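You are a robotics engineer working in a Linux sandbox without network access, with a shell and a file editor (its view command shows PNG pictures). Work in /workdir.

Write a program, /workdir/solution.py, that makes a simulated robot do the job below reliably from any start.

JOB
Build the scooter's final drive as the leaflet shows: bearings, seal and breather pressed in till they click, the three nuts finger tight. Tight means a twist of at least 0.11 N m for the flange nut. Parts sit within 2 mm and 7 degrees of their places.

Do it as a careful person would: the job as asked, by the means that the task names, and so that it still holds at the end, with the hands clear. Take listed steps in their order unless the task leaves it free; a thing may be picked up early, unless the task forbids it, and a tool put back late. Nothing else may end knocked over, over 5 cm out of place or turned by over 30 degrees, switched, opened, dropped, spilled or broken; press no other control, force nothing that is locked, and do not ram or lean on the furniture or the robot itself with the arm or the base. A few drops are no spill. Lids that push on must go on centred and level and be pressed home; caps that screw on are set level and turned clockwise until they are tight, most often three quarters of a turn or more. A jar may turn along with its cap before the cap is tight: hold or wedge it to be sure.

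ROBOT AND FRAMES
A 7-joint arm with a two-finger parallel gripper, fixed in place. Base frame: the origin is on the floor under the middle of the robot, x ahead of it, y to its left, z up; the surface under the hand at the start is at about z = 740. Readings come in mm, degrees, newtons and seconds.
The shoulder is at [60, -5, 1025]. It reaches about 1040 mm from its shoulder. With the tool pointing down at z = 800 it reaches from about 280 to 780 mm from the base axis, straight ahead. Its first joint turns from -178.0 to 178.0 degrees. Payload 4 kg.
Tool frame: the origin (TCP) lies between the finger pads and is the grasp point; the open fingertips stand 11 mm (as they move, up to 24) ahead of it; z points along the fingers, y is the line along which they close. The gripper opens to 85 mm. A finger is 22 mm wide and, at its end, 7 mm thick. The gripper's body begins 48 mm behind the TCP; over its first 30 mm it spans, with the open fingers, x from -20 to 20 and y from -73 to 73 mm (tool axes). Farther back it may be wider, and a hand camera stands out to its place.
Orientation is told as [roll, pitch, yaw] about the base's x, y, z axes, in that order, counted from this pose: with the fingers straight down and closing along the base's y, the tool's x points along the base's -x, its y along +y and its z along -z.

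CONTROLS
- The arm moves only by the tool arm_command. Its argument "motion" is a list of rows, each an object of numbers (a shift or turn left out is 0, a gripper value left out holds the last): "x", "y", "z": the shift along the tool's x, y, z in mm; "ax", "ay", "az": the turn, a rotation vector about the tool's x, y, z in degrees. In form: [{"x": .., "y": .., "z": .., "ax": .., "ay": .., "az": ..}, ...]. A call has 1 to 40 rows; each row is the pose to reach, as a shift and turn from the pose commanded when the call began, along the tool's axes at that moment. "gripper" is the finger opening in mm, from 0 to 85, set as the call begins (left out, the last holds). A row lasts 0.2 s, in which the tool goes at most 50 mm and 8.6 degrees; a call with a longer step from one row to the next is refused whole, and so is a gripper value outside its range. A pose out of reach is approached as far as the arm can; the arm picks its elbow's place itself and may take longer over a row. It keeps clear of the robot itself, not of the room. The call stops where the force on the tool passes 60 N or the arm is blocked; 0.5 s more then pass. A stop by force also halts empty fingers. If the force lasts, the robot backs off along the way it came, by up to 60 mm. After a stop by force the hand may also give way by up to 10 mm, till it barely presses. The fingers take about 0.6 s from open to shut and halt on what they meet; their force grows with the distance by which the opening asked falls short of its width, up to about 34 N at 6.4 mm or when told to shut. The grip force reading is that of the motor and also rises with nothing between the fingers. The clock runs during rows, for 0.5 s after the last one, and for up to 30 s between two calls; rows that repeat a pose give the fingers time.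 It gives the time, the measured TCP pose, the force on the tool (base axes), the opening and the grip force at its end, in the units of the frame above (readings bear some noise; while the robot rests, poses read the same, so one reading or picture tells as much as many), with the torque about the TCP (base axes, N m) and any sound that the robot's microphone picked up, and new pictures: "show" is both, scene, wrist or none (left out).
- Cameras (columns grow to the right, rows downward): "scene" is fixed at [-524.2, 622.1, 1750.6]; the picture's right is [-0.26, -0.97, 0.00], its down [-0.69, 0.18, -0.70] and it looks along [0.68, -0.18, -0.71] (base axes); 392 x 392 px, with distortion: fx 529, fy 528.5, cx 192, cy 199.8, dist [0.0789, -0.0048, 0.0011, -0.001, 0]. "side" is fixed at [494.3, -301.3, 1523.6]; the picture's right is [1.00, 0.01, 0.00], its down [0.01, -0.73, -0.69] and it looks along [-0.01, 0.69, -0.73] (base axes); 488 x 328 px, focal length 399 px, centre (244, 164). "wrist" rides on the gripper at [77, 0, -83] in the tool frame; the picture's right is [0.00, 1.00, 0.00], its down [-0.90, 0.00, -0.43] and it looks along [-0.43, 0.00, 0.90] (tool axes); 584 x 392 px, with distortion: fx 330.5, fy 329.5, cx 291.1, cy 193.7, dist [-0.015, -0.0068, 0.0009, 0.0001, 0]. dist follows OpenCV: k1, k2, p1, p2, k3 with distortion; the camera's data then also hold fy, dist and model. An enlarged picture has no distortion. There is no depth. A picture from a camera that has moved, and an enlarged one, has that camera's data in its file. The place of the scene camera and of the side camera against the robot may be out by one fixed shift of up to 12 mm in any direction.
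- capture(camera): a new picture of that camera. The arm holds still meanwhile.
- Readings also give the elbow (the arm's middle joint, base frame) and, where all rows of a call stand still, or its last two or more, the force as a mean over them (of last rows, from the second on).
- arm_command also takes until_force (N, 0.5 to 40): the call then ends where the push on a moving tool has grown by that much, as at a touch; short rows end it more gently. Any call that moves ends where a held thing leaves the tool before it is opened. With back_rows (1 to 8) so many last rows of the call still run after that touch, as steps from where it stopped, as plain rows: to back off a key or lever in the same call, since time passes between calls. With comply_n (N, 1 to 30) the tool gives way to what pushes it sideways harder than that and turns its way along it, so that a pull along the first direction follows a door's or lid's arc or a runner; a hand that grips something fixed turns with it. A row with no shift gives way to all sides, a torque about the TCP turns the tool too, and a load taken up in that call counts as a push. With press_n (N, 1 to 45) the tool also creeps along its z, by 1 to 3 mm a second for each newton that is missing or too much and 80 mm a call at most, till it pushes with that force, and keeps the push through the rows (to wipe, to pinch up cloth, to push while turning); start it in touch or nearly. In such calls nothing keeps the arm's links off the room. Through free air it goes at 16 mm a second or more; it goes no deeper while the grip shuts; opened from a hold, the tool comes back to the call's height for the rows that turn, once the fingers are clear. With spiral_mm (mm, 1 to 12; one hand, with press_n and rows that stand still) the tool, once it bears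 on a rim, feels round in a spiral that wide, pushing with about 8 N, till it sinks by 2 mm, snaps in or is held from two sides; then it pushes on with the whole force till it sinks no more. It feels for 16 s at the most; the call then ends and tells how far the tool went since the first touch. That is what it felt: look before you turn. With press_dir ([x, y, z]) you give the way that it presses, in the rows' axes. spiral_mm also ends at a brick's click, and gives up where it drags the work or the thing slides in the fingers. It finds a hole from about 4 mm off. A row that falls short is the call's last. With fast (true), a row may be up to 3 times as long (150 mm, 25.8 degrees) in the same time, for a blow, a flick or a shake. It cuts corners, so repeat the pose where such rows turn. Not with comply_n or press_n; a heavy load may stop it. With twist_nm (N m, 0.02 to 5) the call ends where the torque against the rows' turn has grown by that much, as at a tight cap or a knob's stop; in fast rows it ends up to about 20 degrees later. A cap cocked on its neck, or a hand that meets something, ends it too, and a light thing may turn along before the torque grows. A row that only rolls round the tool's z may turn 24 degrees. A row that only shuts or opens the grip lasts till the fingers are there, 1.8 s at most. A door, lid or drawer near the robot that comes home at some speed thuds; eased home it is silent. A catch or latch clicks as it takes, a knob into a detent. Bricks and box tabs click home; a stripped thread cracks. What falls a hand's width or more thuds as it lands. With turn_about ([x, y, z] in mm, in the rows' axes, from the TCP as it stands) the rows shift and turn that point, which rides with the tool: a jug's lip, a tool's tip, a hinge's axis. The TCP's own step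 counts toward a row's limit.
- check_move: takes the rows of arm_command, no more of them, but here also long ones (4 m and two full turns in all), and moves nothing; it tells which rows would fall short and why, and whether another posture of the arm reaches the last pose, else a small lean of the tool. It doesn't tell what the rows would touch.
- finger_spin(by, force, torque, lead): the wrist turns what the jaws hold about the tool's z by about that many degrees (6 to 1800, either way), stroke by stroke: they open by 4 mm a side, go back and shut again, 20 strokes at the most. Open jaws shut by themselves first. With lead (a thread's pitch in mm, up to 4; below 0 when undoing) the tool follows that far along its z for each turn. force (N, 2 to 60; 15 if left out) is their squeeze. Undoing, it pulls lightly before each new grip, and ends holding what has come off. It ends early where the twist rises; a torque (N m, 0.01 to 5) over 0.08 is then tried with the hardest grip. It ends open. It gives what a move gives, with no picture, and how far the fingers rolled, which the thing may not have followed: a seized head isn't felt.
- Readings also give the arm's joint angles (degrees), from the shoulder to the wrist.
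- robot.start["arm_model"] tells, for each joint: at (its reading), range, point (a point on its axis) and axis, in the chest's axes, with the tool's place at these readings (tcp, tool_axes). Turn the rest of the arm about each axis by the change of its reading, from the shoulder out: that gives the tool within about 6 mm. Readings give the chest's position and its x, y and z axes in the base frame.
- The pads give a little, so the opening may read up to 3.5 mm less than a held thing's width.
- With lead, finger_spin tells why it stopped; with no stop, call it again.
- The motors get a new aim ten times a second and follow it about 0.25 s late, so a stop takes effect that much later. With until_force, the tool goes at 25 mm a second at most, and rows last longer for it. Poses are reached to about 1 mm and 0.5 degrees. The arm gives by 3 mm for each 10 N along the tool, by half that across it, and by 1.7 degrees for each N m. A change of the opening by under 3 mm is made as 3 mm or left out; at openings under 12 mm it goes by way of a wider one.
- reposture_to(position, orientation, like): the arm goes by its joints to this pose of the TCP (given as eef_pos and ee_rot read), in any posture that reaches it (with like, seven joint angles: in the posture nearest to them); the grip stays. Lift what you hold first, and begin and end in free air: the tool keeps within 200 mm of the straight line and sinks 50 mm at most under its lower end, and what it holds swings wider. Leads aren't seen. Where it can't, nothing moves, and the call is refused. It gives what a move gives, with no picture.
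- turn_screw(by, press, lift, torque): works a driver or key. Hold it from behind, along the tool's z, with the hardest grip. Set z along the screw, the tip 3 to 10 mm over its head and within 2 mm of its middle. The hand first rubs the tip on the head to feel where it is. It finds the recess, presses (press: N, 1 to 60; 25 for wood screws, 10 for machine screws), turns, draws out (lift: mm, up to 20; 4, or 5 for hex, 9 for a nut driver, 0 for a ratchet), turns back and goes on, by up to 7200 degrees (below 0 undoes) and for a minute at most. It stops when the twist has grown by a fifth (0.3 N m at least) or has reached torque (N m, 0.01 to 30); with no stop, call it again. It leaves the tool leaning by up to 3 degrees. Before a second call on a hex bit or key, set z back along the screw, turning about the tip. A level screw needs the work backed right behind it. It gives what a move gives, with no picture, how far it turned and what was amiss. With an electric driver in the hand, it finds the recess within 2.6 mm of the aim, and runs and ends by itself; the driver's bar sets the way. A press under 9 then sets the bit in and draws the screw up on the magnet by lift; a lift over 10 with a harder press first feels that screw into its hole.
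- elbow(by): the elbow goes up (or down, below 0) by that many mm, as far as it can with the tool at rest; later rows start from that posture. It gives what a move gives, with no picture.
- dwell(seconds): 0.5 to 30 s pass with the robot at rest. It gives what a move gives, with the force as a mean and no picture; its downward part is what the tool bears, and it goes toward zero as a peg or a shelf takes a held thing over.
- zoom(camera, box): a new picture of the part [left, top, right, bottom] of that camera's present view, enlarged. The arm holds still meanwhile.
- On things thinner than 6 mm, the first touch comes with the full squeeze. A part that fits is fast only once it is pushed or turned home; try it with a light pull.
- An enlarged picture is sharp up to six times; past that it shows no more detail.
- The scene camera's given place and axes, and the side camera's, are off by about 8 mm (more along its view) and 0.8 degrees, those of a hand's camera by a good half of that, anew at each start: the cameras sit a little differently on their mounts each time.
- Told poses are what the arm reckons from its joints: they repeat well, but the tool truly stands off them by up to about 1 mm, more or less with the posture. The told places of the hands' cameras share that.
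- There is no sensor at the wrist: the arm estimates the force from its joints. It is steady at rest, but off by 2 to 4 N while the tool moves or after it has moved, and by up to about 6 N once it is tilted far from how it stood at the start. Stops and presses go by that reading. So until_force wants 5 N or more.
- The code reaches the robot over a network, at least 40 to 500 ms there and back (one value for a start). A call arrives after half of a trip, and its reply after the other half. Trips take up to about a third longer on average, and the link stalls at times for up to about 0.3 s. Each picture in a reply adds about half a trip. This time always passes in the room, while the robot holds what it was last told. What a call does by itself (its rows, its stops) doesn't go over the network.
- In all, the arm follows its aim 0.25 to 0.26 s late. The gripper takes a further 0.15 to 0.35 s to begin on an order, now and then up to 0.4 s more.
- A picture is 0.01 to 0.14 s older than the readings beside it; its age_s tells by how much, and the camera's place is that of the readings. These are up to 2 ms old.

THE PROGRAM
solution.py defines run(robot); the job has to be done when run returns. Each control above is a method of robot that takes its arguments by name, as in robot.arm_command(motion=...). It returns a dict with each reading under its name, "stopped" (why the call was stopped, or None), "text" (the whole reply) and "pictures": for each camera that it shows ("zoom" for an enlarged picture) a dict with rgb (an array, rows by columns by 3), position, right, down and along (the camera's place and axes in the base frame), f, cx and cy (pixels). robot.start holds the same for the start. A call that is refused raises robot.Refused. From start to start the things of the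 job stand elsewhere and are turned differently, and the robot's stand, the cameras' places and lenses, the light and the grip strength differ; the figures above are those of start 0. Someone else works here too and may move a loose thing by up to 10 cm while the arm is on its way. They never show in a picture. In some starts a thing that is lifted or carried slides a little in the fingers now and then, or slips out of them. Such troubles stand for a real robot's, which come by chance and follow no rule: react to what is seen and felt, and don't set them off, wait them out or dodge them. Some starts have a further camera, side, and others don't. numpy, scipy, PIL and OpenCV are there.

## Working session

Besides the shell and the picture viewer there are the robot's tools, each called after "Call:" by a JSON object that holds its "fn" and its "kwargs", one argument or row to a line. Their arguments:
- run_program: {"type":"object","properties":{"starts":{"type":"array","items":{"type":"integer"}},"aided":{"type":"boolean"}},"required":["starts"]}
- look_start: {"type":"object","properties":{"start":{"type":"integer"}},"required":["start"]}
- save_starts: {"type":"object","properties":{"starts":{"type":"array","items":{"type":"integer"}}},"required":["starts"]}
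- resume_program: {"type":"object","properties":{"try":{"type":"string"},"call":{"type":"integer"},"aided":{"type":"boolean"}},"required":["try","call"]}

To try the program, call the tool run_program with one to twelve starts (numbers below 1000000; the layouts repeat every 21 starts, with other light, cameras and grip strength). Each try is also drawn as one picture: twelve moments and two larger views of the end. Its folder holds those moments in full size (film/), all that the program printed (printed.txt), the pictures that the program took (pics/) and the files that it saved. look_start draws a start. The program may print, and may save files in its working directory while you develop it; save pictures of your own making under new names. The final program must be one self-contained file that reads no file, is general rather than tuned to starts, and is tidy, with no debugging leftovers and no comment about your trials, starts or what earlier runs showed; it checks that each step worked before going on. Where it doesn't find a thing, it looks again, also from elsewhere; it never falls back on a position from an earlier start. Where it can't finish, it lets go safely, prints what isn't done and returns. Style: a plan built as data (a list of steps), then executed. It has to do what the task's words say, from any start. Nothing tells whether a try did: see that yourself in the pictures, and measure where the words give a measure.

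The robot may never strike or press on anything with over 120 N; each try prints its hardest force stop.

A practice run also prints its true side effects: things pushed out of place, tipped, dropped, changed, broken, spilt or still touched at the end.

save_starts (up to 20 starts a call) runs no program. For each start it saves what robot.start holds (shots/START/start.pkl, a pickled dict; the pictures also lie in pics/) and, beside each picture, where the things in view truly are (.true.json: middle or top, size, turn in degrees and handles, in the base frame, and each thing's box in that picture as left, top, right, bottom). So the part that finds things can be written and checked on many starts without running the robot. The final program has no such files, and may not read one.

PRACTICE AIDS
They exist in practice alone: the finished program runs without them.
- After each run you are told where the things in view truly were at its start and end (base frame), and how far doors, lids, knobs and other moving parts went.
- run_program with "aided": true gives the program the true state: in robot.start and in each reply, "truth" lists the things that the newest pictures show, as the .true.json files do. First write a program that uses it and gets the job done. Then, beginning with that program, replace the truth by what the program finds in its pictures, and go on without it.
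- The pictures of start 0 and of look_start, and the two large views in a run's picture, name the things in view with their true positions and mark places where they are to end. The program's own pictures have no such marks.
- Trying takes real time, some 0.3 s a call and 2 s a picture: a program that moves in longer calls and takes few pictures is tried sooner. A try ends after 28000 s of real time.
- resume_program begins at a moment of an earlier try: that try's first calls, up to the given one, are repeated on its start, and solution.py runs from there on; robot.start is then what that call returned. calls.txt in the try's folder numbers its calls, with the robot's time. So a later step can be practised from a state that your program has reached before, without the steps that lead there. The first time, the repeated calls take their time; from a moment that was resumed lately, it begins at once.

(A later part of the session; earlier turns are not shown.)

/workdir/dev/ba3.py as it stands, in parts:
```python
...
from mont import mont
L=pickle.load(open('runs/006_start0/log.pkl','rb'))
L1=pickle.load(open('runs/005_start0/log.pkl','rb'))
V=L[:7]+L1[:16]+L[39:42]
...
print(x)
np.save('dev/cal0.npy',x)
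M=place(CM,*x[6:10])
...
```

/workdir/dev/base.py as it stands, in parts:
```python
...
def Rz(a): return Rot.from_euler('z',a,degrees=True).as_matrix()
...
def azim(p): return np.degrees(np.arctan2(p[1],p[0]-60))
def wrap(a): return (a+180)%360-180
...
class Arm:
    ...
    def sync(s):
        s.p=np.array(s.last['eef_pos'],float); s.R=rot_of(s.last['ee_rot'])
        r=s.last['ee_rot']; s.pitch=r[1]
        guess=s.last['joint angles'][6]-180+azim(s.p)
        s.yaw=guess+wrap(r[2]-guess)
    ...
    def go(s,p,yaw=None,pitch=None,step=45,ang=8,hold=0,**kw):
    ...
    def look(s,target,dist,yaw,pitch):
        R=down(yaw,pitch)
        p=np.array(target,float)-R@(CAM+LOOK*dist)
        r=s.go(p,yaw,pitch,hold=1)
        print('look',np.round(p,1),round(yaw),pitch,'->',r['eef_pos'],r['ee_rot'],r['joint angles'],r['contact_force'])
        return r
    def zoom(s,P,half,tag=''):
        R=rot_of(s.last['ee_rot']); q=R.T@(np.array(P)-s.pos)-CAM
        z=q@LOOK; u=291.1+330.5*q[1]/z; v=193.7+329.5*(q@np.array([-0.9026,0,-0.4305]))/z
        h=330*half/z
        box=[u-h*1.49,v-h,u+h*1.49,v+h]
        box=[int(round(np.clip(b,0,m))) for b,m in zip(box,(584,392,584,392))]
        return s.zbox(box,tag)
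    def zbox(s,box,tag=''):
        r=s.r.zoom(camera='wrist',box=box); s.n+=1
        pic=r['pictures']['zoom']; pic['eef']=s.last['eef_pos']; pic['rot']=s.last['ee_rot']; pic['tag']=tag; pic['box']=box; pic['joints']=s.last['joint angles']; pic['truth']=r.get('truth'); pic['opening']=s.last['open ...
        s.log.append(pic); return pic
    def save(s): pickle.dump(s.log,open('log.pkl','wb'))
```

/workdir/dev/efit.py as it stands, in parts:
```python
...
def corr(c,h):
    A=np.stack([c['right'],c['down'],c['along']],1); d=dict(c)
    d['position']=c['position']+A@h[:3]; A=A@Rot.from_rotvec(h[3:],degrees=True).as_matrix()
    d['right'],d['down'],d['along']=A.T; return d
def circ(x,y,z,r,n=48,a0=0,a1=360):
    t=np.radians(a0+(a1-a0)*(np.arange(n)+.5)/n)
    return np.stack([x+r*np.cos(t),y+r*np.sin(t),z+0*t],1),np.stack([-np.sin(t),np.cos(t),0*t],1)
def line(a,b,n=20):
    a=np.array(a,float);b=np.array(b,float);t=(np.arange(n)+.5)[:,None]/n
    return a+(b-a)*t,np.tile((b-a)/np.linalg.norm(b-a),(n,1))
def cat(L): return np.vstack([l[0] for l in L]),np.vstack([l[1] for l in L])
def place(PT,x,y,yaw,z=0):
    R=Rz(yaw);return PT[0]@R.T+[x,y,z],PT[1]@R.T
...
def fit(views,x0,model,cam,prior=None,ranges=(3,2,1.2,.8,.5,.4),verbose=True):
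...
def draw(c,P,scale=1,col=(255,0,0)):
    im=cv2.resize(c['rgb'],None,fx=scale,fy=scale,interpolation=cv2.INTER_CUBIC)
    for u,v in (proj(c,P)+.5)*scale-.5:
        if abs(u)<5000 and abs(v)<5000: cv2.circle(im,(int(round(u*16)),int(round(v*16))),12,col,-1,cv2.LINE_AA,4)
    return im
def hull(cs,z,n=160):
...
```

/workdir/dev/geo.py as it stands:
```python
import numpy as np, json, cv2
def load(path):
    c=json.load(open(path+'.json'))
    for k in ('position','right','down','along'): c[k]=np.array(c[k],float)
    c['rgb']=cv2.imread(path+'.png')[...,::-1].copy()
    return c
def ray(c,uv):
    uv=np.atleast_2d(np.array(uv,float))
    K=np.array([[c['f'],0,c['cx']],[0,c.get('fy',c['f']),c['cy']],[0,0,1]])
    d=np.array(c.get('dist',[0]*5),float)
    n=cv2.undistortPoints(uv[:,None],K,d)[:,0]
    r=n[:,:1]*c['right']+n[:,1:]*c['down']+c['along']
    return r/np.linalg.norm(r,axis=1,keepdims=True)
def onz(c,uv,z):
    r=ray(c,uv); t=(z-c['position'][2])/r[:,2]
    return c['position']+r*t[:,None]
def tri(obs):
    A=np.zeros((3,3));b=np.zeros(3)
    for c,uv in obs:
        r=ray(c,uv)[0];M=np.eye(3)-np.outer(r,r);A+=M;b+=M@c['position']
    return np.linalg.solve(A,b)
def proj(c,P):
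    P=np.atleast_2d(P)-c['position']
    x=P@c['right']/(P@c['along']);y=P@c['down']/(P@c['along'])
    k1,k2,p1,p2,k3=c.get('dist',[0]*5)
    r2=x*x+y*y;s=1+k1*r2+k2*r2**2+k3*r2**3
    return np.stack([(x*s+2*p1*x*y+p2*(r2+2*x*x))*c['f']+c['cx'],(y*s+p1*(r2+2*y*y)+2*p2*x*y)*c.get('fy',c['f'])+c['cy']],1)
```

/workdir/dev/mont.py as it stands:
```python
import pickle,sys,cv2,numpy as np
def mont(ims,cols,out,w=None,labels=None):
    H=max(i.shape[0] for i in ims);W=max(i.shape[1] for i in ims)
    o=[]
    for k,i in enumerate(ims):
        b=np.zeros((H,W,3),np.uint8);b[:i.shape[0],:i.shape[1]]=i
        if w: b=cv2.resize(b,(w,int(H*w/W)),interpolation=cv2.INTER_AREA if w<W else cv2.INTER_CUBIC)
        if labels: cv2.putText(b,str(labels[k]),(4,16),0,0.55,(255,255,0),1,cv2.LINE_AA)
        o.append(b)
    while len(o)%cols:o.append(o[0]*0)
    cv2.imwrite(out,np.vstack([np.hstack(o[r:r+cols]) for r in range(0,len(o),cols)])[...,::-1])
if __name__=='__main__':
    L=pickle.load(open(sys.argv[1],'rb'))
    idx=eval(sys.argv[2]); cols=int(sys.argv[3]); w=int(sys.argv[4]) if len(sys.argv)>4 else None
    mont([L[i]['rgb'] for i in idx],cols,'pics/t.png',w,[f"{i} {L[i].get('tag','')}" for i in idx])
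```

```bash
cd /workdir; cat > dev/side.py <<'EOF'
from efit import *
from mont import mont
def side(c,x,y,z0,rw,h,s=10,lo=-4):
    d=np.array([x,y,0])-c['position'];d[2]=0;d/=np.linalg.norm(d);e=np.array([d[1],-d[0],0])
    r=np.arange(-rw,rw,1/s);z=np.arange(h,lo,-1/s)
    P=np.array([x,y,z0])+r[None,:,None]*e+z[:,None,None]*np.array([0,0,1.])
    uv=proj(c,P.reshape(-1,3)).reshape(len(z),len(r),2).astype(np.float32)
    im=cv2.remap(c['rgb'],uv[...,0],uv[...,1],cv2.INTER_CUBIC); im=np.clip(255*(im/255.)**.7,0,255).astype(np.uint8);g=im.copy()
    for k in range(0,int(h),5):
        v=int((h-k)*s);cv2.line(g,(0,v),(len(r),v),(255,255,0),1);cv2.putText(im,str(k),(0,v),0,.4,(255,255,0));cv2.putText(g,str(k),(0,v),0,.4,(255,255,0))
    for k in range(-int(rw)//5*5,int(rw),5):
        u=int((k+rw)*s);cv2.line(g,(u,0),(u,len(z)),(255,255,0) if k else (255,0,0),1)
    return cv2.addWeighted(im,.7,g,.3,0)
if __name__=='__main__':
    L=pickle.load(open('runs/006_start0/log.pkl','rb'));L1=pickle.load(open('runs/005_start0/log.pkl','rb'))
    h=np.load('dev/cal0.npy')[:6]
    def one(views,x,y,circs,name):
        V=[corr(v,h) for v in views];n=len(circs)
        def model(p,c): return cat([circ(p[0],p[1],p[2+2*i+1],p[2+2*i]) for i in range(n)])
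        p=fit(V,np.r_[x,y,np.ravel(circs)],model,lambda p,i:V[i],ranges=(2,1.5,1,.6,.4,.3));print(name,p)
        return p,[draw(v,model(p,0)[0]) for v in V]
    ims=[];sd=[]
    for name,vs,x,y,cs,rw,hh in (('counter',[L1[31],L1[40],L[31]],605,301,[(5.5,795.5)],20,58),('out',[L1[32],L1[41],L[32]],654,251,[(5.5,825.5)],20,88),('gold',[L1[33],L1[42],L[33]],668,210,[(5.5,795)],20,58),
        ('big',[L1[34],L1[43],L[34]],542,219,[(26.5,755),(8.7,765)],38,35),('small',[L1[35],L1[44],L[36]],587,100,[(22.5,753),(8.7,761)],34,32),('bear',[L1[39],L1[48],L[35]],653,349,[(10.2,755.5),(15,755.5)],22,25),('wash',[L1[37],L1[46],L[37]],753,152,[(8.3,753.5),(13.8,753.5)],20,20),('dowel',[L1[38],L1[47],L[38]],705,104,[(2.7,767)],12,30)):
        p,im=one(vs,x,y,cs,name);ims+=im
        sd.append(side(corr(vs[2],h),p[0],p[1],745,rw,hh))
    mont(ims,6,'pics/t1.png',320)
    H=max(s.shape[0] for s in sd[:3]);a=np.hstack([np.pad(s,((H-s.shape[0],0),(0,0),(0,0))) for s in sd[:3]+sd[7:]+sd[6:7]])
    H=max(s.shape[0] for s in sd[3:6]);b=np.hstack([np.pad(s,((H-s.shape[0],0),(0,0),(0,0))) for s in sd[3:6]])
    W=max(a.shape[1],b.shape[1]);cv2.imwrite('pics/t2.png',np.vstack([np.pad(s,((0,0),(0,W-s.shape[1]),(0,0))) for s in(a,b)])[...,::-1])
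EOF
time python3 dev/side.py
```

```text
median abs 0.038461468201998555 108
counter [605.41 299.97   5.35 796.09]
median abs 0.16333965819811197 105
out [654.39 251.27   5.93 824.42]
median abs 0.043584283296629056 140
gold [668.52 209.19   5.36 795.34]
median abs 0.07798038437423313 232
big [541.82 219.18  25.91 754.4    8.65 764.54]
median abs 0.030500919655808166 239
small [586.68  99.9   21.88 755.29   8.64 761.3 ]
median abs 0.0699564964009187 238
bear [653.7  348.18  10.3  755.49  14.56 755.64]
median abs 0.05842181281855148 263
wash [753.03 151.07   7.74 753.7   14.   753.79]
median abs 0.11930276568260806 131
dowel [704.69 102.95   4.02 766.12]
real	0m1.157s
user	0m1.482s
sys	0m0.200s
```

View /workdir/pics/t2.png

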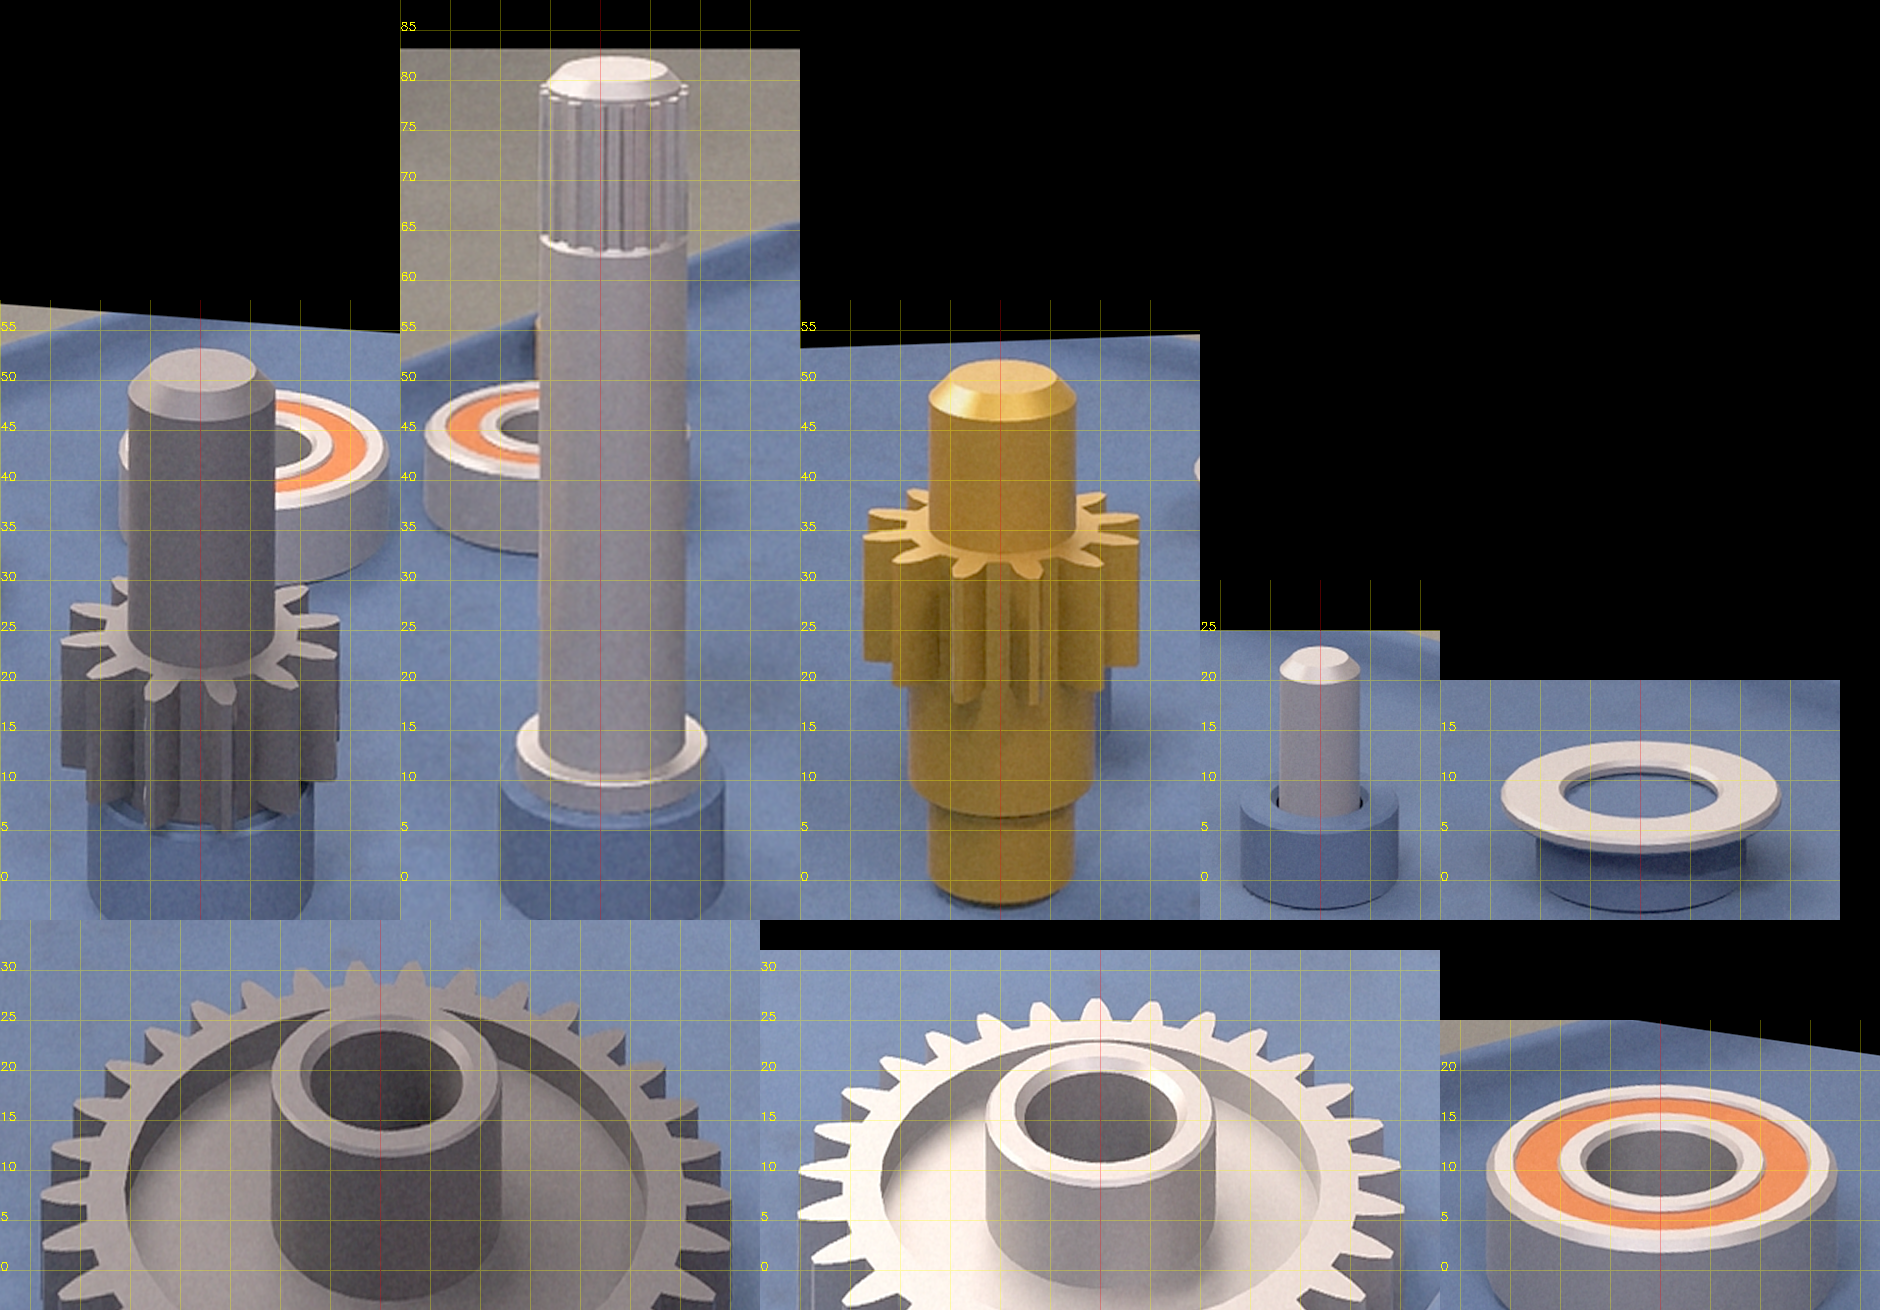

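```bash
cd /workdir; cat > dev/m2.py <<'EOF'
from efit import *
from mont import mont
from side import side
L=pickle.load(open('runs/006_start0/log.pkl','rb'));L1=pickle.load(open('runs/005_start0/log.pkl','rb'))
h=np.load('dev/cal0.npy')[:6]
def rect(c,x,y,yaw,z,w,hh,s=6):
    a=np.arange(-w,w,1/s);b=np.arange(hh,-hh,-1/s);P=np.stack(np.broadcast_arrays(a[None],b[:,None],0.),-1)@Rz(yaw).T+[x,y,z]
    uv=proj(c,P.reshape(-1,3)).reshape(len(b),len(a),2).astype(np.float32)
    return cv2.remap(c['rgb'],uv[...,0],uv[...,1],cv2.INTER_CUBIC)
# gasket
V=[corr(L1[i],h) for i in(17,22,27)]
G=dict(rs=4.7,rd=4.7,ls=10,ld=8.5,R1=28,R2=40.5,R3=44,w=6,z=753.5);K=list(G)
def gask(g):
    z=g['z'];o=[]
    for x,y,a in((-74,0,180),(64,41,60),(64,-41,-60)): o+=[circ(x,y,z,g['rs'],24),circ(x,y,z,g['ls'],20,a-85,a+85)]
    o+=[circ(-24,37,z,g['rd'],24),circ(10,-43,z,g['rd'],24),circ(-24,37,z,g['ld'],16,30,190),circ(10,-43,z,g['ld'],16,185,345)]
    for w in(0,g['w']): o.append(hull([(-42,g['R1']-w),(-2,g['R2']-w),(42,g['R3']-w)],z))
    return cat(o)
m=lambda p,c:place(gask(dict(zip(K,p[3:]))),*p[:3])
p=fit(V,np.r_[177,551,-52,list(G.values())],m,lambda p,i:V[i],ranges=(3,2,2,1,.6,.4));print(p[:3],dict(zip(K,p[3:].round(2).tolist())))
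ims=[draw(v,m(p,0)[0]) for v in V]
V=[corr(c,h) for c in (L1[16],L1[21],L1[26],L[42])]
G=dict(rs=4.7,ls=10,R1=27,R2=39.5,R3=43,z=789,zb=805,rb=9.5,xb=-2,zs=793,so=17.5,si=15.3,rh=8,xn=-34,zn=797,rn=2.8,zl=757,rd=4.7);K=list(G)
def cov(g):
    z=g['z'];o=[]
    for x,y,a in((-74,0,180),(64,41,60),(64,-41,-60)): o+=[circ(x,y,z,g['rs'],24),circ(x,y,z,g['ls'],20,a-85,a+85)]
    o+=[circ(-24,37,g['zl'],g['rd'],24),circ(10,-43,g['zl'],g['rd'],24)]
    o.append(hull([(-42,g['R1']),(-2,g['R2']),(42,g['R3'])],z))
    o+=[circ(g['xb'],0,g['zb'],g['rb']),circ(42,0,g['zs'],g['so']),circ(42,0,g['zs'],g['si']),circ(42,0,z,g['rh']),circ(g['xn'],0,g['zn'],g['rn'],20)]
    return cat(o)
m=lambda p,c:place(cov(dict(zip(K,p[3:]))),*p[:3])
p=fit(V,np.r_[293,641,-52,list(G.values())],m,lambda p,i:V[i],ranges=(4,3,2,2,1,.6,.4));print(p[:3],dict(zip(K,p[3:].round(2).tolist())))
ims+=[draw(v,m(p,0)[0]) for v in V]
sd=[]
for q,rw in(((-2,0),20),((42,0),22),((-34,0),10)):
    P=Rz(p[2])@[*q,0]+[p[0],p[1],0];sd.append(side(V[3],P[0],P[1],p[3+K.index('z')],rw,26))
def one(views,x,y,circs,name,rw):
    V=[corr(v,h) for v in views];n=len(circs)
    def model(p,c): return cat([circ(p[0],p[1],p[2+2*i+1],p[2+2*i]) for i in range(n)])
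    p=fit(V,np.r_[x,y,np.ravel(circs)],model,lambda p,i:V[i],ranges=(1.5,1,.6,.4,.3));print(name,p)
    sd.append(side(V[0],p[0],p[1],745,rw,26))
    return [draw(v,model(p,0)[0]) for v in V[:1]]
n=np.array([239,772,0]);v=Rz(-52)@np.array([0,-1,0])
ims+=one([L1[i] for i in(18,23,28)],239,772,[(4.4,757),(9,746.5)],'nut',14)
t=tri([(corr(L1[19],h),(313,252)),(corr(L1[24],h),(318,242))]);print(t)
ims+=one([L1[i] for i in(19,24,29)],t[0],t[1],[(14,t[2]),(9,t[2])],'seal',20)
t=tri([(corr(L1[20],h),(320,310)),(corr(L1[25],h),(289,244))]);print(t)
ims+=one([L1[i] for i in(20,25,30)],t[0],t[1],[(5.6,t[2])],'breather',14)
ims+=one([L1[i] for i in(36,45)],801,238,[(10.3,754),(8.5,754)],'collar',16)
mont(ims,4,'pics/t1.png',480)
cv2.imwrite('pics/t2.png',np.vstack([np.pad(a,((0,0),(0,1300-a.shape[1]),(0,0))) for a in(np.hstack(sd[:3]),np.hstack(sd[3:]))])[...,::-1])
EOF
time python3 dev/m2.py
```

```text
median abs 0.05726347826688497 1145
[175.81 550.91 -52.45] {'rs': 4.87, 'rd': 4.76, 'ls': 10.1, 'ld': 8.61, 'R1': 28.12, 'R2': 40.62, 'R3': 44.08, 'w': 6.18, 'z': 752.96}
median abs 0.17828627351389925 1740
[292.57 640.96 -52.44] {'rs': 4.67, 'ls': 9.45, 'R1': 25.84, 'R2': 38.41, 'R3': 41.97, 'z': 787.33, 'zb': 805.36, 'rb': 9.48, 'xb': 0.05, 'zs': 790.15, 'so': 17.57, 'si': 15.07, 'rh': 7.84, 'xn': -35.42, 'zn': 794.3, 'rn': 3.59, 'zl': 756.29, 'rd': 4.49}
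median abs 0.057115915154437286 186
nut [240.2  771.4    4.42 757.18   9.01 747.01]
[110.15 670.21 752.09]
median abs 0.0751991134824842 214
seal [109.08 670.24  14.02 751.44   8.09 750.76]
[ 67.01 636.7  761.23]
median abs 0.038232709575430374 106
breather [ 65.9  636.89   5.51 760.05]
median abs 0.10477380971011652 115
collar [801.03 237.84   9.82 753.57   9.07 753.19]
real	0m2.323s
user	0m1.754s
sys	0m0.372s
```

View /workdir/pics/t1.png

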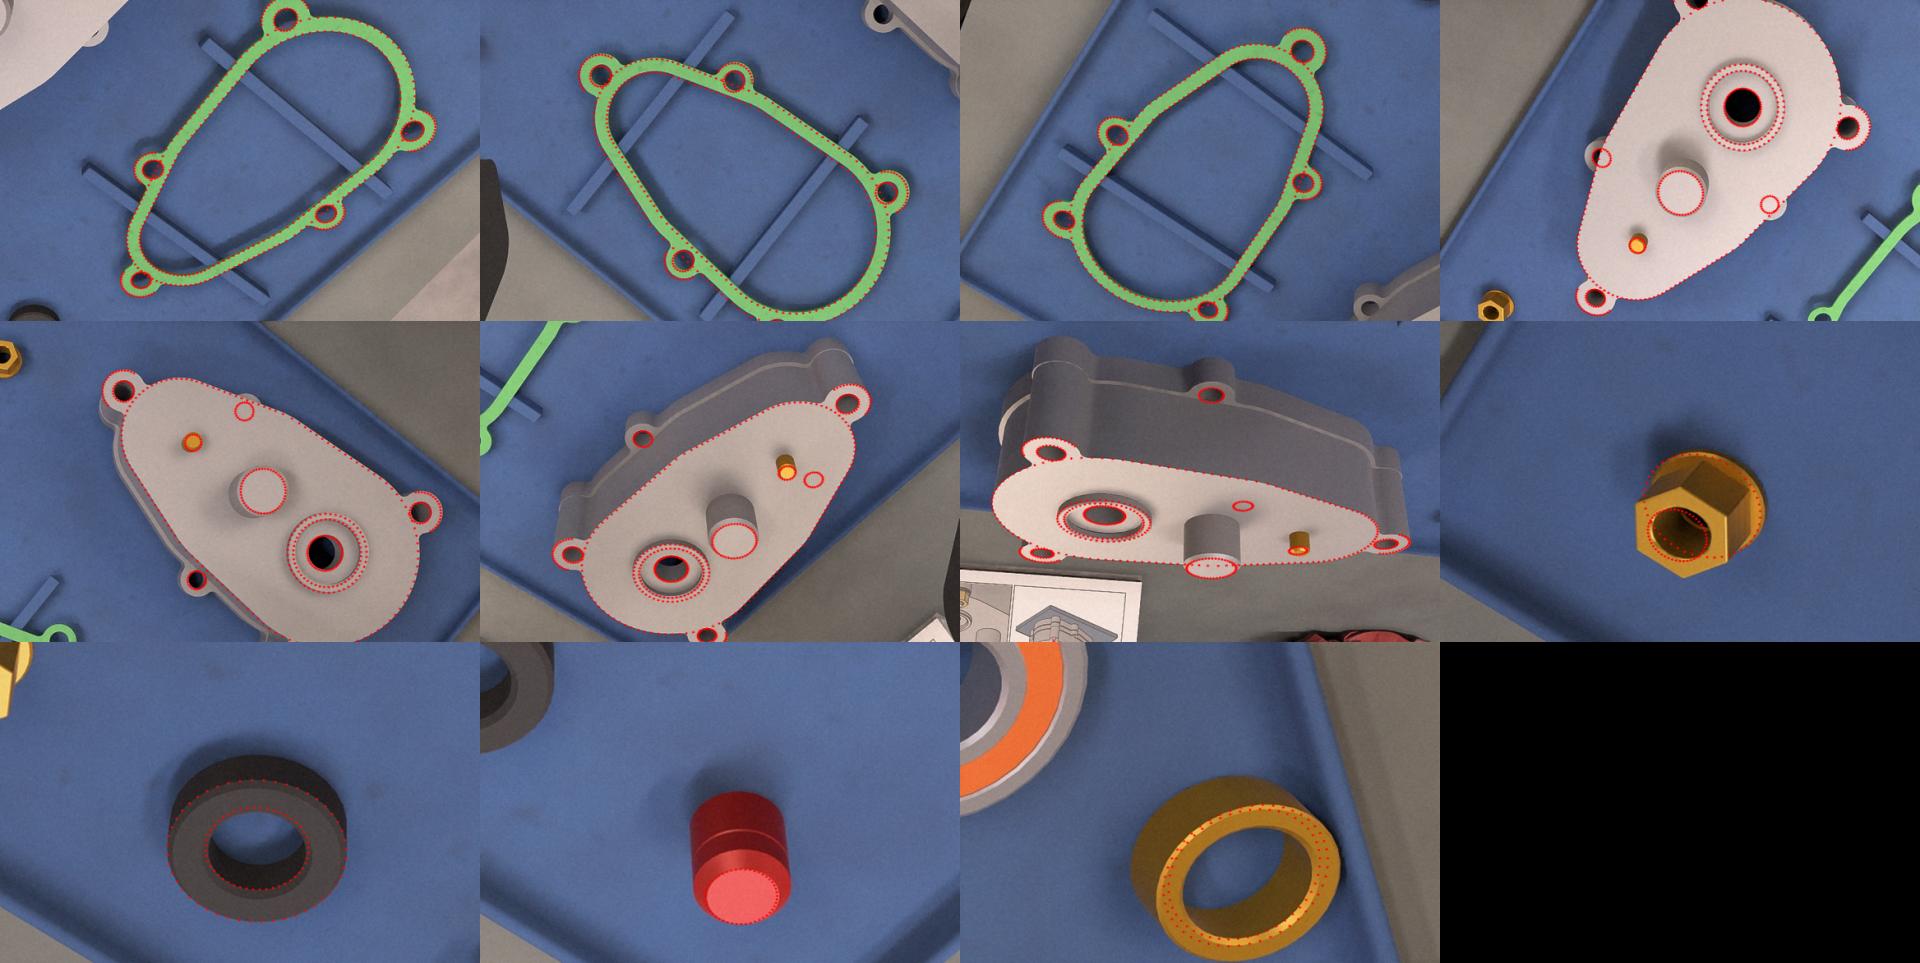

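View /workdir/pics/t2.png

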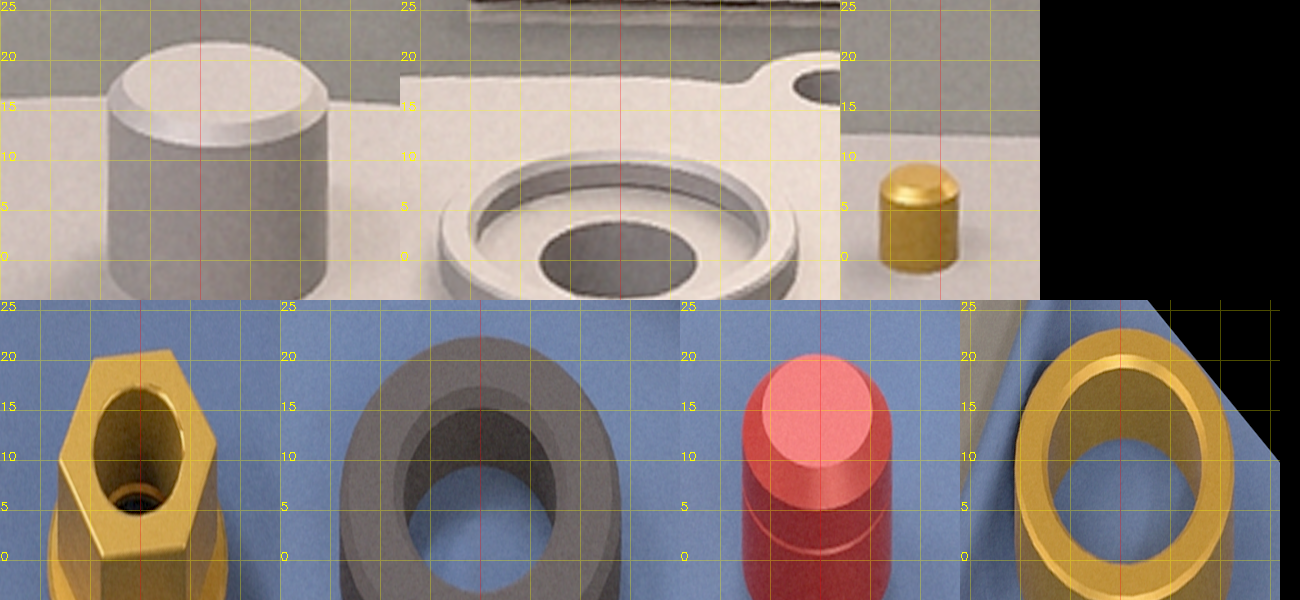

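```bash
cd /workdir; cat > dev/dist.py <<'EOF'
import json,numpy as np,cv2
from base import *
R={}
im=np.zeros((700,1500,3),np.uint8)
for i in range(21):
    T={}
    for c in ['scene','wrist','side']:
        for th in json.load(open(f'shots/{i}/pics/000_{c}.true.json'))['things']: T[(th['name'],tuple(th['centre']))]=th
    case=[t for t in T.values() if 'stand' in t['name']][0];a0=azim(case['centre'])
    P=[]
    for t in T.values():
        p=t['centre'];r=np.hypot(p[0]-60,p[1]);R.setdefault(t['name'],[]).append((r,wrap(azim(p)-a0)))
        if t['tilt']: print('tilt',i,t)
        if max(t['size'][:2])<100:P.append((p,t['size'][0]/2,t['name']))
        q=Rz(-a0)@(np.array(p)-[60,0,0]);h=hash(t['name'])
        cv2.circle(im,(int(750-q[1]),int(900-q[0])),4,(80+h%175,80+h//255%175,80+h//65025%175),-1)
    g=min((np.hypot(a[0][0]-b[0][0],a[0][1]-b[0][1])-a[1]-b[1],a[2],b[2]) for a in P for b in P if a is not b)
    print(i,len(T),'az',round(a0),'closest pair',g)
for n,v in R.items(): v=np.array(v);print(n,len(v),v.min(0).round(),v.max(0).round(),(v[:,0]>705).sum())
EOF
cd /workdir && PYTHONPATH=dev python3 dev/dist.py
```

```text
Traceback (most recent call last):
  File "/workdir/dev/dist.py", line 1, in <module>
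    import json,numpy as np,cv2
ModuleNotFoundError: No module named 'cv2'
```

```bash
cd /workdir; echo $PYTHONPATH; python3 dev/dist.py
```

```text
0 16 az 46 closest pair (np.float64(19.824358044868937), 'golden input shaft', 'long output shaft')
1 16 az -51 closest pair (np.float64(33.128780492704635), 'large final gear', 'smaller counter gear')
2 16 az 53 closest pair (np.float64(17.32590180780452), 'ball bearing', 'ball bearing')
3 16 az 57 closest pair (np.float64(27.027265968790417), 'countershaft washer', 'golden input shaft')
4 16 az 38 closest pair (np.float64(31.302753041036986), 'bronze collar', 'golden input shaft')
5 16 az 32 closest pair (np.float64(21.97320787662612), 'case dowel', 'smaller counter gear')
6 16 az 47 closest pair (np.float64(19.873546489791295), 'ball bearing', 'bronze collar')
7 16 az -4 closest pair (np.float64(25.88466694161429), 'ball bearing', 'golden input shaft')
8 16 az 42 closest pair (np.float64(21.979995998399197), 'countershaft washer', 'golden input shaft')
9 16 az 43 closest pair (np.float64(19.675838597096984), 'ball bearing', 'large final gear')
10 16 az 51 closest pair (np.float64(30.584720195551874), 'ball bearing', 'long output shaft')
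11 16 az 52 closest pair (np.float64(23.57440918375928), 'golden input shaft', 'long output shaft')
12 16 az 35 closest pair (np.float64(26.901559914340453), 'case dowel', 'smaller counter gear')
13 16 az 46 closest pair (np.float64(32.12866246946176), 'case dowel', 'smaller counter gear')
14 16 az 53 closest pair (np.float64(26.33825324855468), 'large final gear', 'smaller counter gear')
15 16 az 51 closest pair (np.float64(26.254107822777392), 'ball bearing', 'long output shaft')
16 16 az 47 closest pair (np.float64(21.072679252057455), 'case dowel', 'smaller counter gear')
tilt 17 {'name': 'golden input shaft', 'centre': [552.0, -320.0, 769.0], 'size': [28.0, 28.0, 50.0], 'yaw': -43.0, 'tilt': 2, 'foot_top_z': [744.0, 795.0], 'box': [282, 99, 288, 108]}
17 16 az 3 closest pair (np.float64(26.47413216254298), 'ball bearing', 'golden input shaft')
18 16 az 37 closest pair (np.float64(25.47771785649585), 'bronze collar', 'countershaft washer')
19 16 az 54 closest pair (np.float64(35.092795635500224), 'ball bearing', 'ball bearing')
20 16 az 45 closest pair (np.float64(17.59175083453431), 'ball bearing', 'golden input shaft')
gear case on its stand 21 [521.   0.] [637.   0.] 0
dark countershaft 21 [491. -23.] [649. -15.] 0
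long output shaft 21 [511. -30.] [673. -21.] 0
golden input shaft 21 [370. -49.] [726. -19.] 1
large final gear 21 [398. -31.] [558. -21.] 0
smaller counter gear 21 [442. -42.] [611. -31.] 0
bronze collar 21 [610. -31.] [871. -13.] 14
countershaft washer 21 [567. -44.] [740. -31.] 4
case dowel 38 [461. -52.] [683. -35.] 0
green case gasket 21 [431.  28.] [576.  40.] 0
gear case cover 21 [566.  22.] [755.  33.] 1
ball bearing 63 [478. -48.] [795.  -8.] 15
flange nut 25 [653.  28.] [806.  46.] 16
```

```bash
cd /workdir; cat > dev/exp3.py <<'EOF'
def run(robot):
    a=Arm(robot)
    try: main(robot,a)
    finally: a.save()
def pol(az,r,z): return np.array([60+r*np.cos(np.radians(az)),r*np.sin(np.radians(az)),z])
def station(a,az,r=587,z=1112):
    a.go(pol(az,r,z),az-180,25.5,hold=1)
    a.zbox([0,0,584,392],'full')
    for x in (0,254):
        for y in (0,170): a.zbox([x,y,x+330,y+222],'tile')
def main(robot,a):
    T={}
    for t in robot.start['truth']: T.setdefault(t['name'],[]).append(np.array(t['centre']))
    c=T['gear case on its stand'][0]
    az=azim(c)
    p=pol(az,480,1100)
    a.last=robot.reposture_to(position=p.tolist(),orientation=[0,25.5,float(wrap(az-180))],like=[float(az),0,0,95,0,60,0]); a.sync()
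    print(a.last['text'])
    station(a,az)
    u=Rz(az)@np.array([1.,0,0]);v=Rz(az+90)@np.array([1.,0,0])
    a.look(c+[0,0,-15],270,az-180,25.5); a.zoom(c+[0,0,-10],85,'cal')
    for dy,off in ((-60,u*20),(-140,v*35),(-220,-v*35),(-300,-u*20)):
        a.go(np.r_[(c+off)[:2],900],az+dy,0,hold=1); a.zoom(c+[0,0,-10],85,'cal')
    a.go(pol(az,550,1050),az-180,15)
    station(a,az+34); 
    station(a,az-34)
    seen={}
    for pic in a.log:
        for t in pic['truth']: seen[t['name'],tuple(t['centre'])]=t
    print(sorted({k[0] for k in seen}))
    rng=np.random.default_rng(int(abs(c[0]*7+c[1])))
    L=[t for t in seen.values() if t['size'][0]<100]
    L=[L[i] for i in rng.permutation(len(L))[:6]]; L.sort(key=lambda t:azim(t['centre']))
    for t in L:
        q=np.array(t['centre']);r=np.hypot(q[0]-60,q[1]);lean=np.degrees(np.arcsin(max(0,r-690)/310))
        yaw=azim(q)-180+(rng.uniform(-100,100) if lean==0 else 0)
        a.go(np.r_[a.p[:2],max(a.p[2],930)])
        if r>705: q2=q-Rz(azim(q))@np.array([25,0,0])
        else: q2=q
        a.go(np.r_[q2[:2],890],yaw,lean,hold=1,gripper=float(min(85,t['size'][0]+10)))
        try: a.zoom(q,50,t['name'])
        except robot.Refused as e: print(e)
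EOF
cat dev/base.py dev/exp3.py > solution.py
```

```text
(no output)
```

Call:
{"fn": "run_program", "kwargs": {
  "starts": [15,1,9],
  "aided": true
}}

```text
start 15: the program ran to its end; ended at 62 s after 48 calls; force stops 0; side effects: none; picture: runs/007_start15/film.png
truly, at the start (base frame, mm): gear case on its stand middle [448.0, 471.0, 783.0], turned -33.0 degrees; dark countershaft middle [534.0, 301.0, 770.0], turned -45.0 degrees; long output shaft middle [583.0, 251.0, 785.0], turned -45.0 degrees; golden input shaft middle [470.0, 111.0, 769.0], turned 34.0 degrees; large final gear middle [471.0, 219.0, 754.0], turned -45.0 degrees; smaller counter gear middle [556.0, 116.0, 752.0], turned 46.0 degrees; bronze collar middle [768.0, 363.0, 744.0], turned 79.0 degrees; countershaft washer middle [682.0, 152.0, 752.0], turned -45.0 degrees; case dowel middle [634.0, 104.0, 755.0], turned -45.0 degrees; case dowel middle [592.0, 62.0, 755.0], turned -45.0 degrees; green case gasket middle [105.0, 552.0, 752.0], turned -50.0 degrees; gear case cover middle [217.0, 647.0, 774.0], turned -50.0 degrees; ball bearing middle [669.0, 354.0, 745.0], turned 59.0 degrees; ball bearing middle [613.0, 295.0, 749.0], turned 125.0 degrees; ball bearing middle [680.0, 234.0, 749.0], turned 50.0 degrees; flange nut middle [158.0, 775.0, 750.0], turned -50.0 degrees
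truly, at the end (base frame, mm): gear case on its stand middle [448.0, 471.0, 783.0], turned -33.0 degrees; dark countershaft middle [534.0, 301.0, 770.0], turned -45.0 degrees; long output shaft middle [583.0, 251.0, 785.0], turned -45.0 degrees; golden input shaft middle [470.0, 111.0, 769.0], turned 34.0 degrees; large final gear middle [471.0, 219.0, 754.0], turned -45.0 degrees; smaller counter gear middle [556.0, 116.0, 752.0], turned 46.0 degrees; bronze collar middle [768.0, 363.0, 744.0], turned 79.0 degrees; countershaft washer middle [682.0, 152.0, 752.0], turned -45.0 degrees; green case gasket middle [105.0, 552.0, 752.0], turned -50.0 degrees; gear case cover middle [217.0, 647.0, 774.0], turned -50.0 degrees; ball bearing middle [669.0, 354.0, 745.0], turned 59.0 degrees; ball bearing middle [613.0, 295.0, 749.0], turned 125.0 degrees; ball bearing middle [680.0, 234.0, 749.0], turned 50.0 degrees; flange nut middle [158.0, 775.0, 750.0], turned -50.0 degrees; flange nut middle [116.0, 740.0, 750.0], turned -50.0 degrees; flange nut middle [74.0, 704.0, 750.0], turned -50.0 degrees
time_s: 7.7
eef_pos: [365.5, 370.3, 1100.0]
ee_rot: [-0.1, 25.7, -129.4]
contact_force: [-0.5, 1.3, 3.0]
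torque: [-0.4, 0.14, -0.1]
opening: 85.3
gripper_force: 0.1
joint angles: [51.5, 5.2, 1.5, 96.7, -0.6, 52.4, 0.8]
elbow: [88.2, 27.1, 1444.1]
chest position: [0.0, 0.1, 1024.9]
chest axes: [[1.0, 0.0, 0.0], [0.0, 1.0, 0.0], [0.0, 0.0, 1.0]]
look [426.5 444.9 929.9] -129 25.5 -> [426.0, 444.1, 929.3] [0.1, 25.3, -129.7] [50.8, 27.2, 0.4, 99.9, 0.1, 27.6, -0.3] [0.0, -0.7, 2.6]
['ball bearing', 'bronze collar', 'case dowel', 'countershaft washer', 'dark countershaft', 'flange nut', 'gear case cover', 'gear case on its stand', 'golden input shaft', 'green case gasket', 'large final gear', 'long output shaft', 'smaller counter gear']

start 1: the program ran to its end; ended at 66 s after 48 calls; force stops 0; side effects: none; picture: runs/007_start1/film.png
truly, at the start (base frame, mm): gear case on its stand middle [393.0, -414.0, 783.0], turned -136.0 degrees; dark countershaft middle [208.0, -528.0, 770.0], turned -131.0 degrees; long output shaft middle [162.0, -581.0, 785.0], turned -131.0 degrees; golden input shaft middle [117.0, -634.0, 770.0], turned -131.0 degrees; large final gear middle [122.0, -472.0, 754.0], turned -131.0 degrees; smaller counter gear middle [37.0, -519.0, 752.0], turned -85.0 degrees; bronze collar middle [303.0, -634.0, 744.0], turned 129.0 degrees; countershaft washer middle [71.0, -688.0, 752.0], turned -131.0 degrees; case dowel middle [19.0, -643.0, 755.0], turned -131.0 degrees; case dowel middle [-26.0, -605.0, 755.0], turned -131.0 degrees; green case gasket middle [473.0, -122.0, 752.0], turned -131.0 degrees; gear case cover middle [583.0, -219.0, 774.0], turned -131.0 degrees; ball bearing middle [220.0, -779.0, 745.0], turned 78.0 degrees; ball bearing middle [226.0, -600.0, 749.0], turned 157.0 degrees; ball bearing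 middle [168.0, -679.0, 749.0], turned -131.0 degrees; flange nut middle [702.0, -142.0, 750.0], turned -131.0 degrees
truly, at the end (base frame, mm): gear case on its stand middle [393.0, -414.0, 783.0], turned -136.0 degrees; dark countershaft middle [208.0, -528.0, 770.0], turned -131.0 degrees; long output shaft middle [162.0, -581.0, 785.0], turned -131.0 degrees; golden input shaft middle [117.0, -634.0, 770.0], turned -131.0 degrees; large final gear middle [122.0, -472.0, 754.0], turned -131.0 degrees; smaller counter gear middle [37.0, -519.0, 752.0], turned -85.0 degrees; bronze collar middle [303.0, -634.0, 744.0], turned 129.0 degrees; countershaft washer middle [71.0, -688.0, 752.0], turned -131.0 degrees; case dowel middle [19.0, -643.0, 755.0], turned -131.0 degrees; case dowel middle [-26.0, -605.0, 755.0], turned -131.0 degrees; green case gasket middle [473.0, -122.0, 752.0], turned -131.0 degrees; gear case cover middle [583.0, -219.0, 774.0], turned -131.0 degrees; ball bearing middle [220.0, -779.0, 745.0], turned 78.0 degrees; ball bearing middle [226.0, -600.0, 749.0], turned 157.0 degrees; ball bearing middle [168.0, -679.0, 749.0], turned -131.0 degrees; flange nut middle [702.0, -142.0, 750.0], turned -131.0 degrees
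time_s: 6.0
eef_pos: [361.3, -374.1, 1100.3]
ee_rot: [0.0, 25.4, 128.9]
contact_force: [-0.7, 0.2, 0.6]
torque: [-0.11, -0.03, -0.22]
opening: 85.3
gripper_force: 0.1
joint angles: [-53.3, 5.5, -2.1, 96.2, 0.1, 52.9, 0.1]
elbow: [80.1, -34.9, 1444.1]
chest position: [0.0, 0.1, 1024.9]
chest axes: [[1.0, 0.0, 0.0], [0.0, 1.0, 0.0], [0.0, 0.0, 1.0]]
look [ 371.8 -387.7  929.9] -231 25.5 -> [372.0, -387.5, 929.8] [0.0, 25.4, 128.9] [-50.1, 18.6, 1.7, 114.4, -2.1, 21.6, 2.2] [-0.2, -1.1, 1.2]
['ball bearing', 'bronze collar', 'case dowel', 'countershaft washer', 'dark countershaft', 'flange nut', 'gear case cover', 'gear case on its stand', 'golden input shaft', 'green case gasket', 'large final gear', 'long output shaft', 'smaller counter gear']

start 9: the program ran to its end; ended at 86 s after 48 calls; force stops 0; side effects: none; picture: runs/007_start9/film.png
truly, at the start (base frame, mm): gear case on its stand middle [526.0, 435.0, 783.0], turned -38.0 degrees; dark countershaft middle [655.0, 259.0, 770.0], turned -49.0 degrees; long output shaft middle [701.0, 206.0, 785.0], turned -49.0 degrees; golden input shaft middle [711.0, 142.0, 769.0], turned -151.0 degrees; large final gear middle [587.0, 182.0, 754.0], turned -49.0 degrees; smaller counter gear middle [655.0, 104.0, 752.0], turned -49.0 degrees; bronze collar middle [876.0, 306.0, 744.0], turned 77.0 degrees; countershaft washer middle [793.0, 100.0, 752.0], turned -49.0 degrees; case dowel middle [741.0, 55.0, 755.0], turned -49.0 degrees; case dowel middle [696.0, 16.0, 755.0], turned -49.0 degrees; green case gasket middle [243.0, 519.0, 752.0], turned -37.0 degrees; gear case cover middle [332.0, 636.0, 774.0], turned -37.0 degrees; ball bearing middle [707.0, 303.0, 749.0], turned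 -49.0 degrees; ball bearing middle [775.0, 256.0, 749.0], turned -148.0 degrees; ball bearing middle [558.0, 117.0, 749.0], turned -138.0 degrees; flange nut middle [247.0, 749.0, 750.0], turned -37.0 degrees
truly, at the end (base frame, mm): gear case on its stand middle [526.0, 435.0, 783.0], turned -38.0 degrees; dark countershaft middle [655.0, 259.0, 770.0], turned -49.0 degrees; long output shaft middle [701.0, 206.0, 785.0], turned -49.0 degrees; golden input shaft middle [711.0, 142.0, 769.0], turned -151.0 degrees; large final gear middle [587.0, 182.0, 754.0], turned -49.0 degrees; smaller counter gear middle [655.0, 104.0, 752.0], turned -49.0 degrees; bronze collar middle [876.0, 306.0, 744.0], turned 77.0 degrees; countershaft washer middle [793.0, 100.0, 752.0], turned -49.0 degrees; case dowel middle [741.0, 55.0, 755.0], turned -49.0 degrees; case dowel middle [696.0, 16.0, 755.0], turned -49.0 degrees; green case gasket middle [243.0, 519.0, 752.0], turned -37.0 degrees; gear case cover middle [332.0, 636.0, 774.0], turned -37.0 degrees; ball bearing middle [707.0, 303.0, 749.0], turned -49.0 degrees; ball bearing middle [775.0, 256.0, 749.0], turned -148.0 degrees; ball bearing middle [558.0, 117.0, 749.0], turned -138.0 degrees; flange nut middle [247.0, 749.0, 750.0], turned -37.0 degrees
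time_s: 6.8
eef_pos: [411.4, 327.3, 1100.2]
ee_rot: [-0.2, 25.4, -137.1]
contact_force: [0.3, -0.7, 1.7]
torque: [-0.05, 0.33, -0.08]
opening: 85.1
gripper_force: 0.1
joint angles: [42.2, 5.4, -0.4, 96.3, -0.4, 52.9, 0.5]
elbow: [93.0, 23.0, 1444.2]
chest position: [-0.0, 0.0, 1024.8]
chest axes: [[1.0, 0.0, 0.0], [0.0, 1.0, 0.0], [0.0, 0.0, 1.0]]
look [501.3 412.  929.9] -137 25.5 -> [500.7, 412.0, 929.6] [0.2, 25.4, -136.9] [42.5, 30.3, -0.8, 94.4, 1.2, 29.9, -1.0] [0.4, -0.4, 0.5]
['ball bearing', 'bronze collar', 'case dowel', 'countershaft washer', 'dark countershaft', 'flange nut', 'gear case cover', 'gear case on its stand', 'golden input shaft', 'green case gasket', 'large final gear', 'long output shaft', 'smaller counter gear']
```

```bash
cd /workdir; ls runs; python3 dev/mont.py runs/007_start15/log.pkl "[0,10,15,16,17,18,19,5,6,7,8,9]" 3
```

```text
003_start0
004_start0
005_start0
006_start0
007_start1
007_start15
007_start9
```

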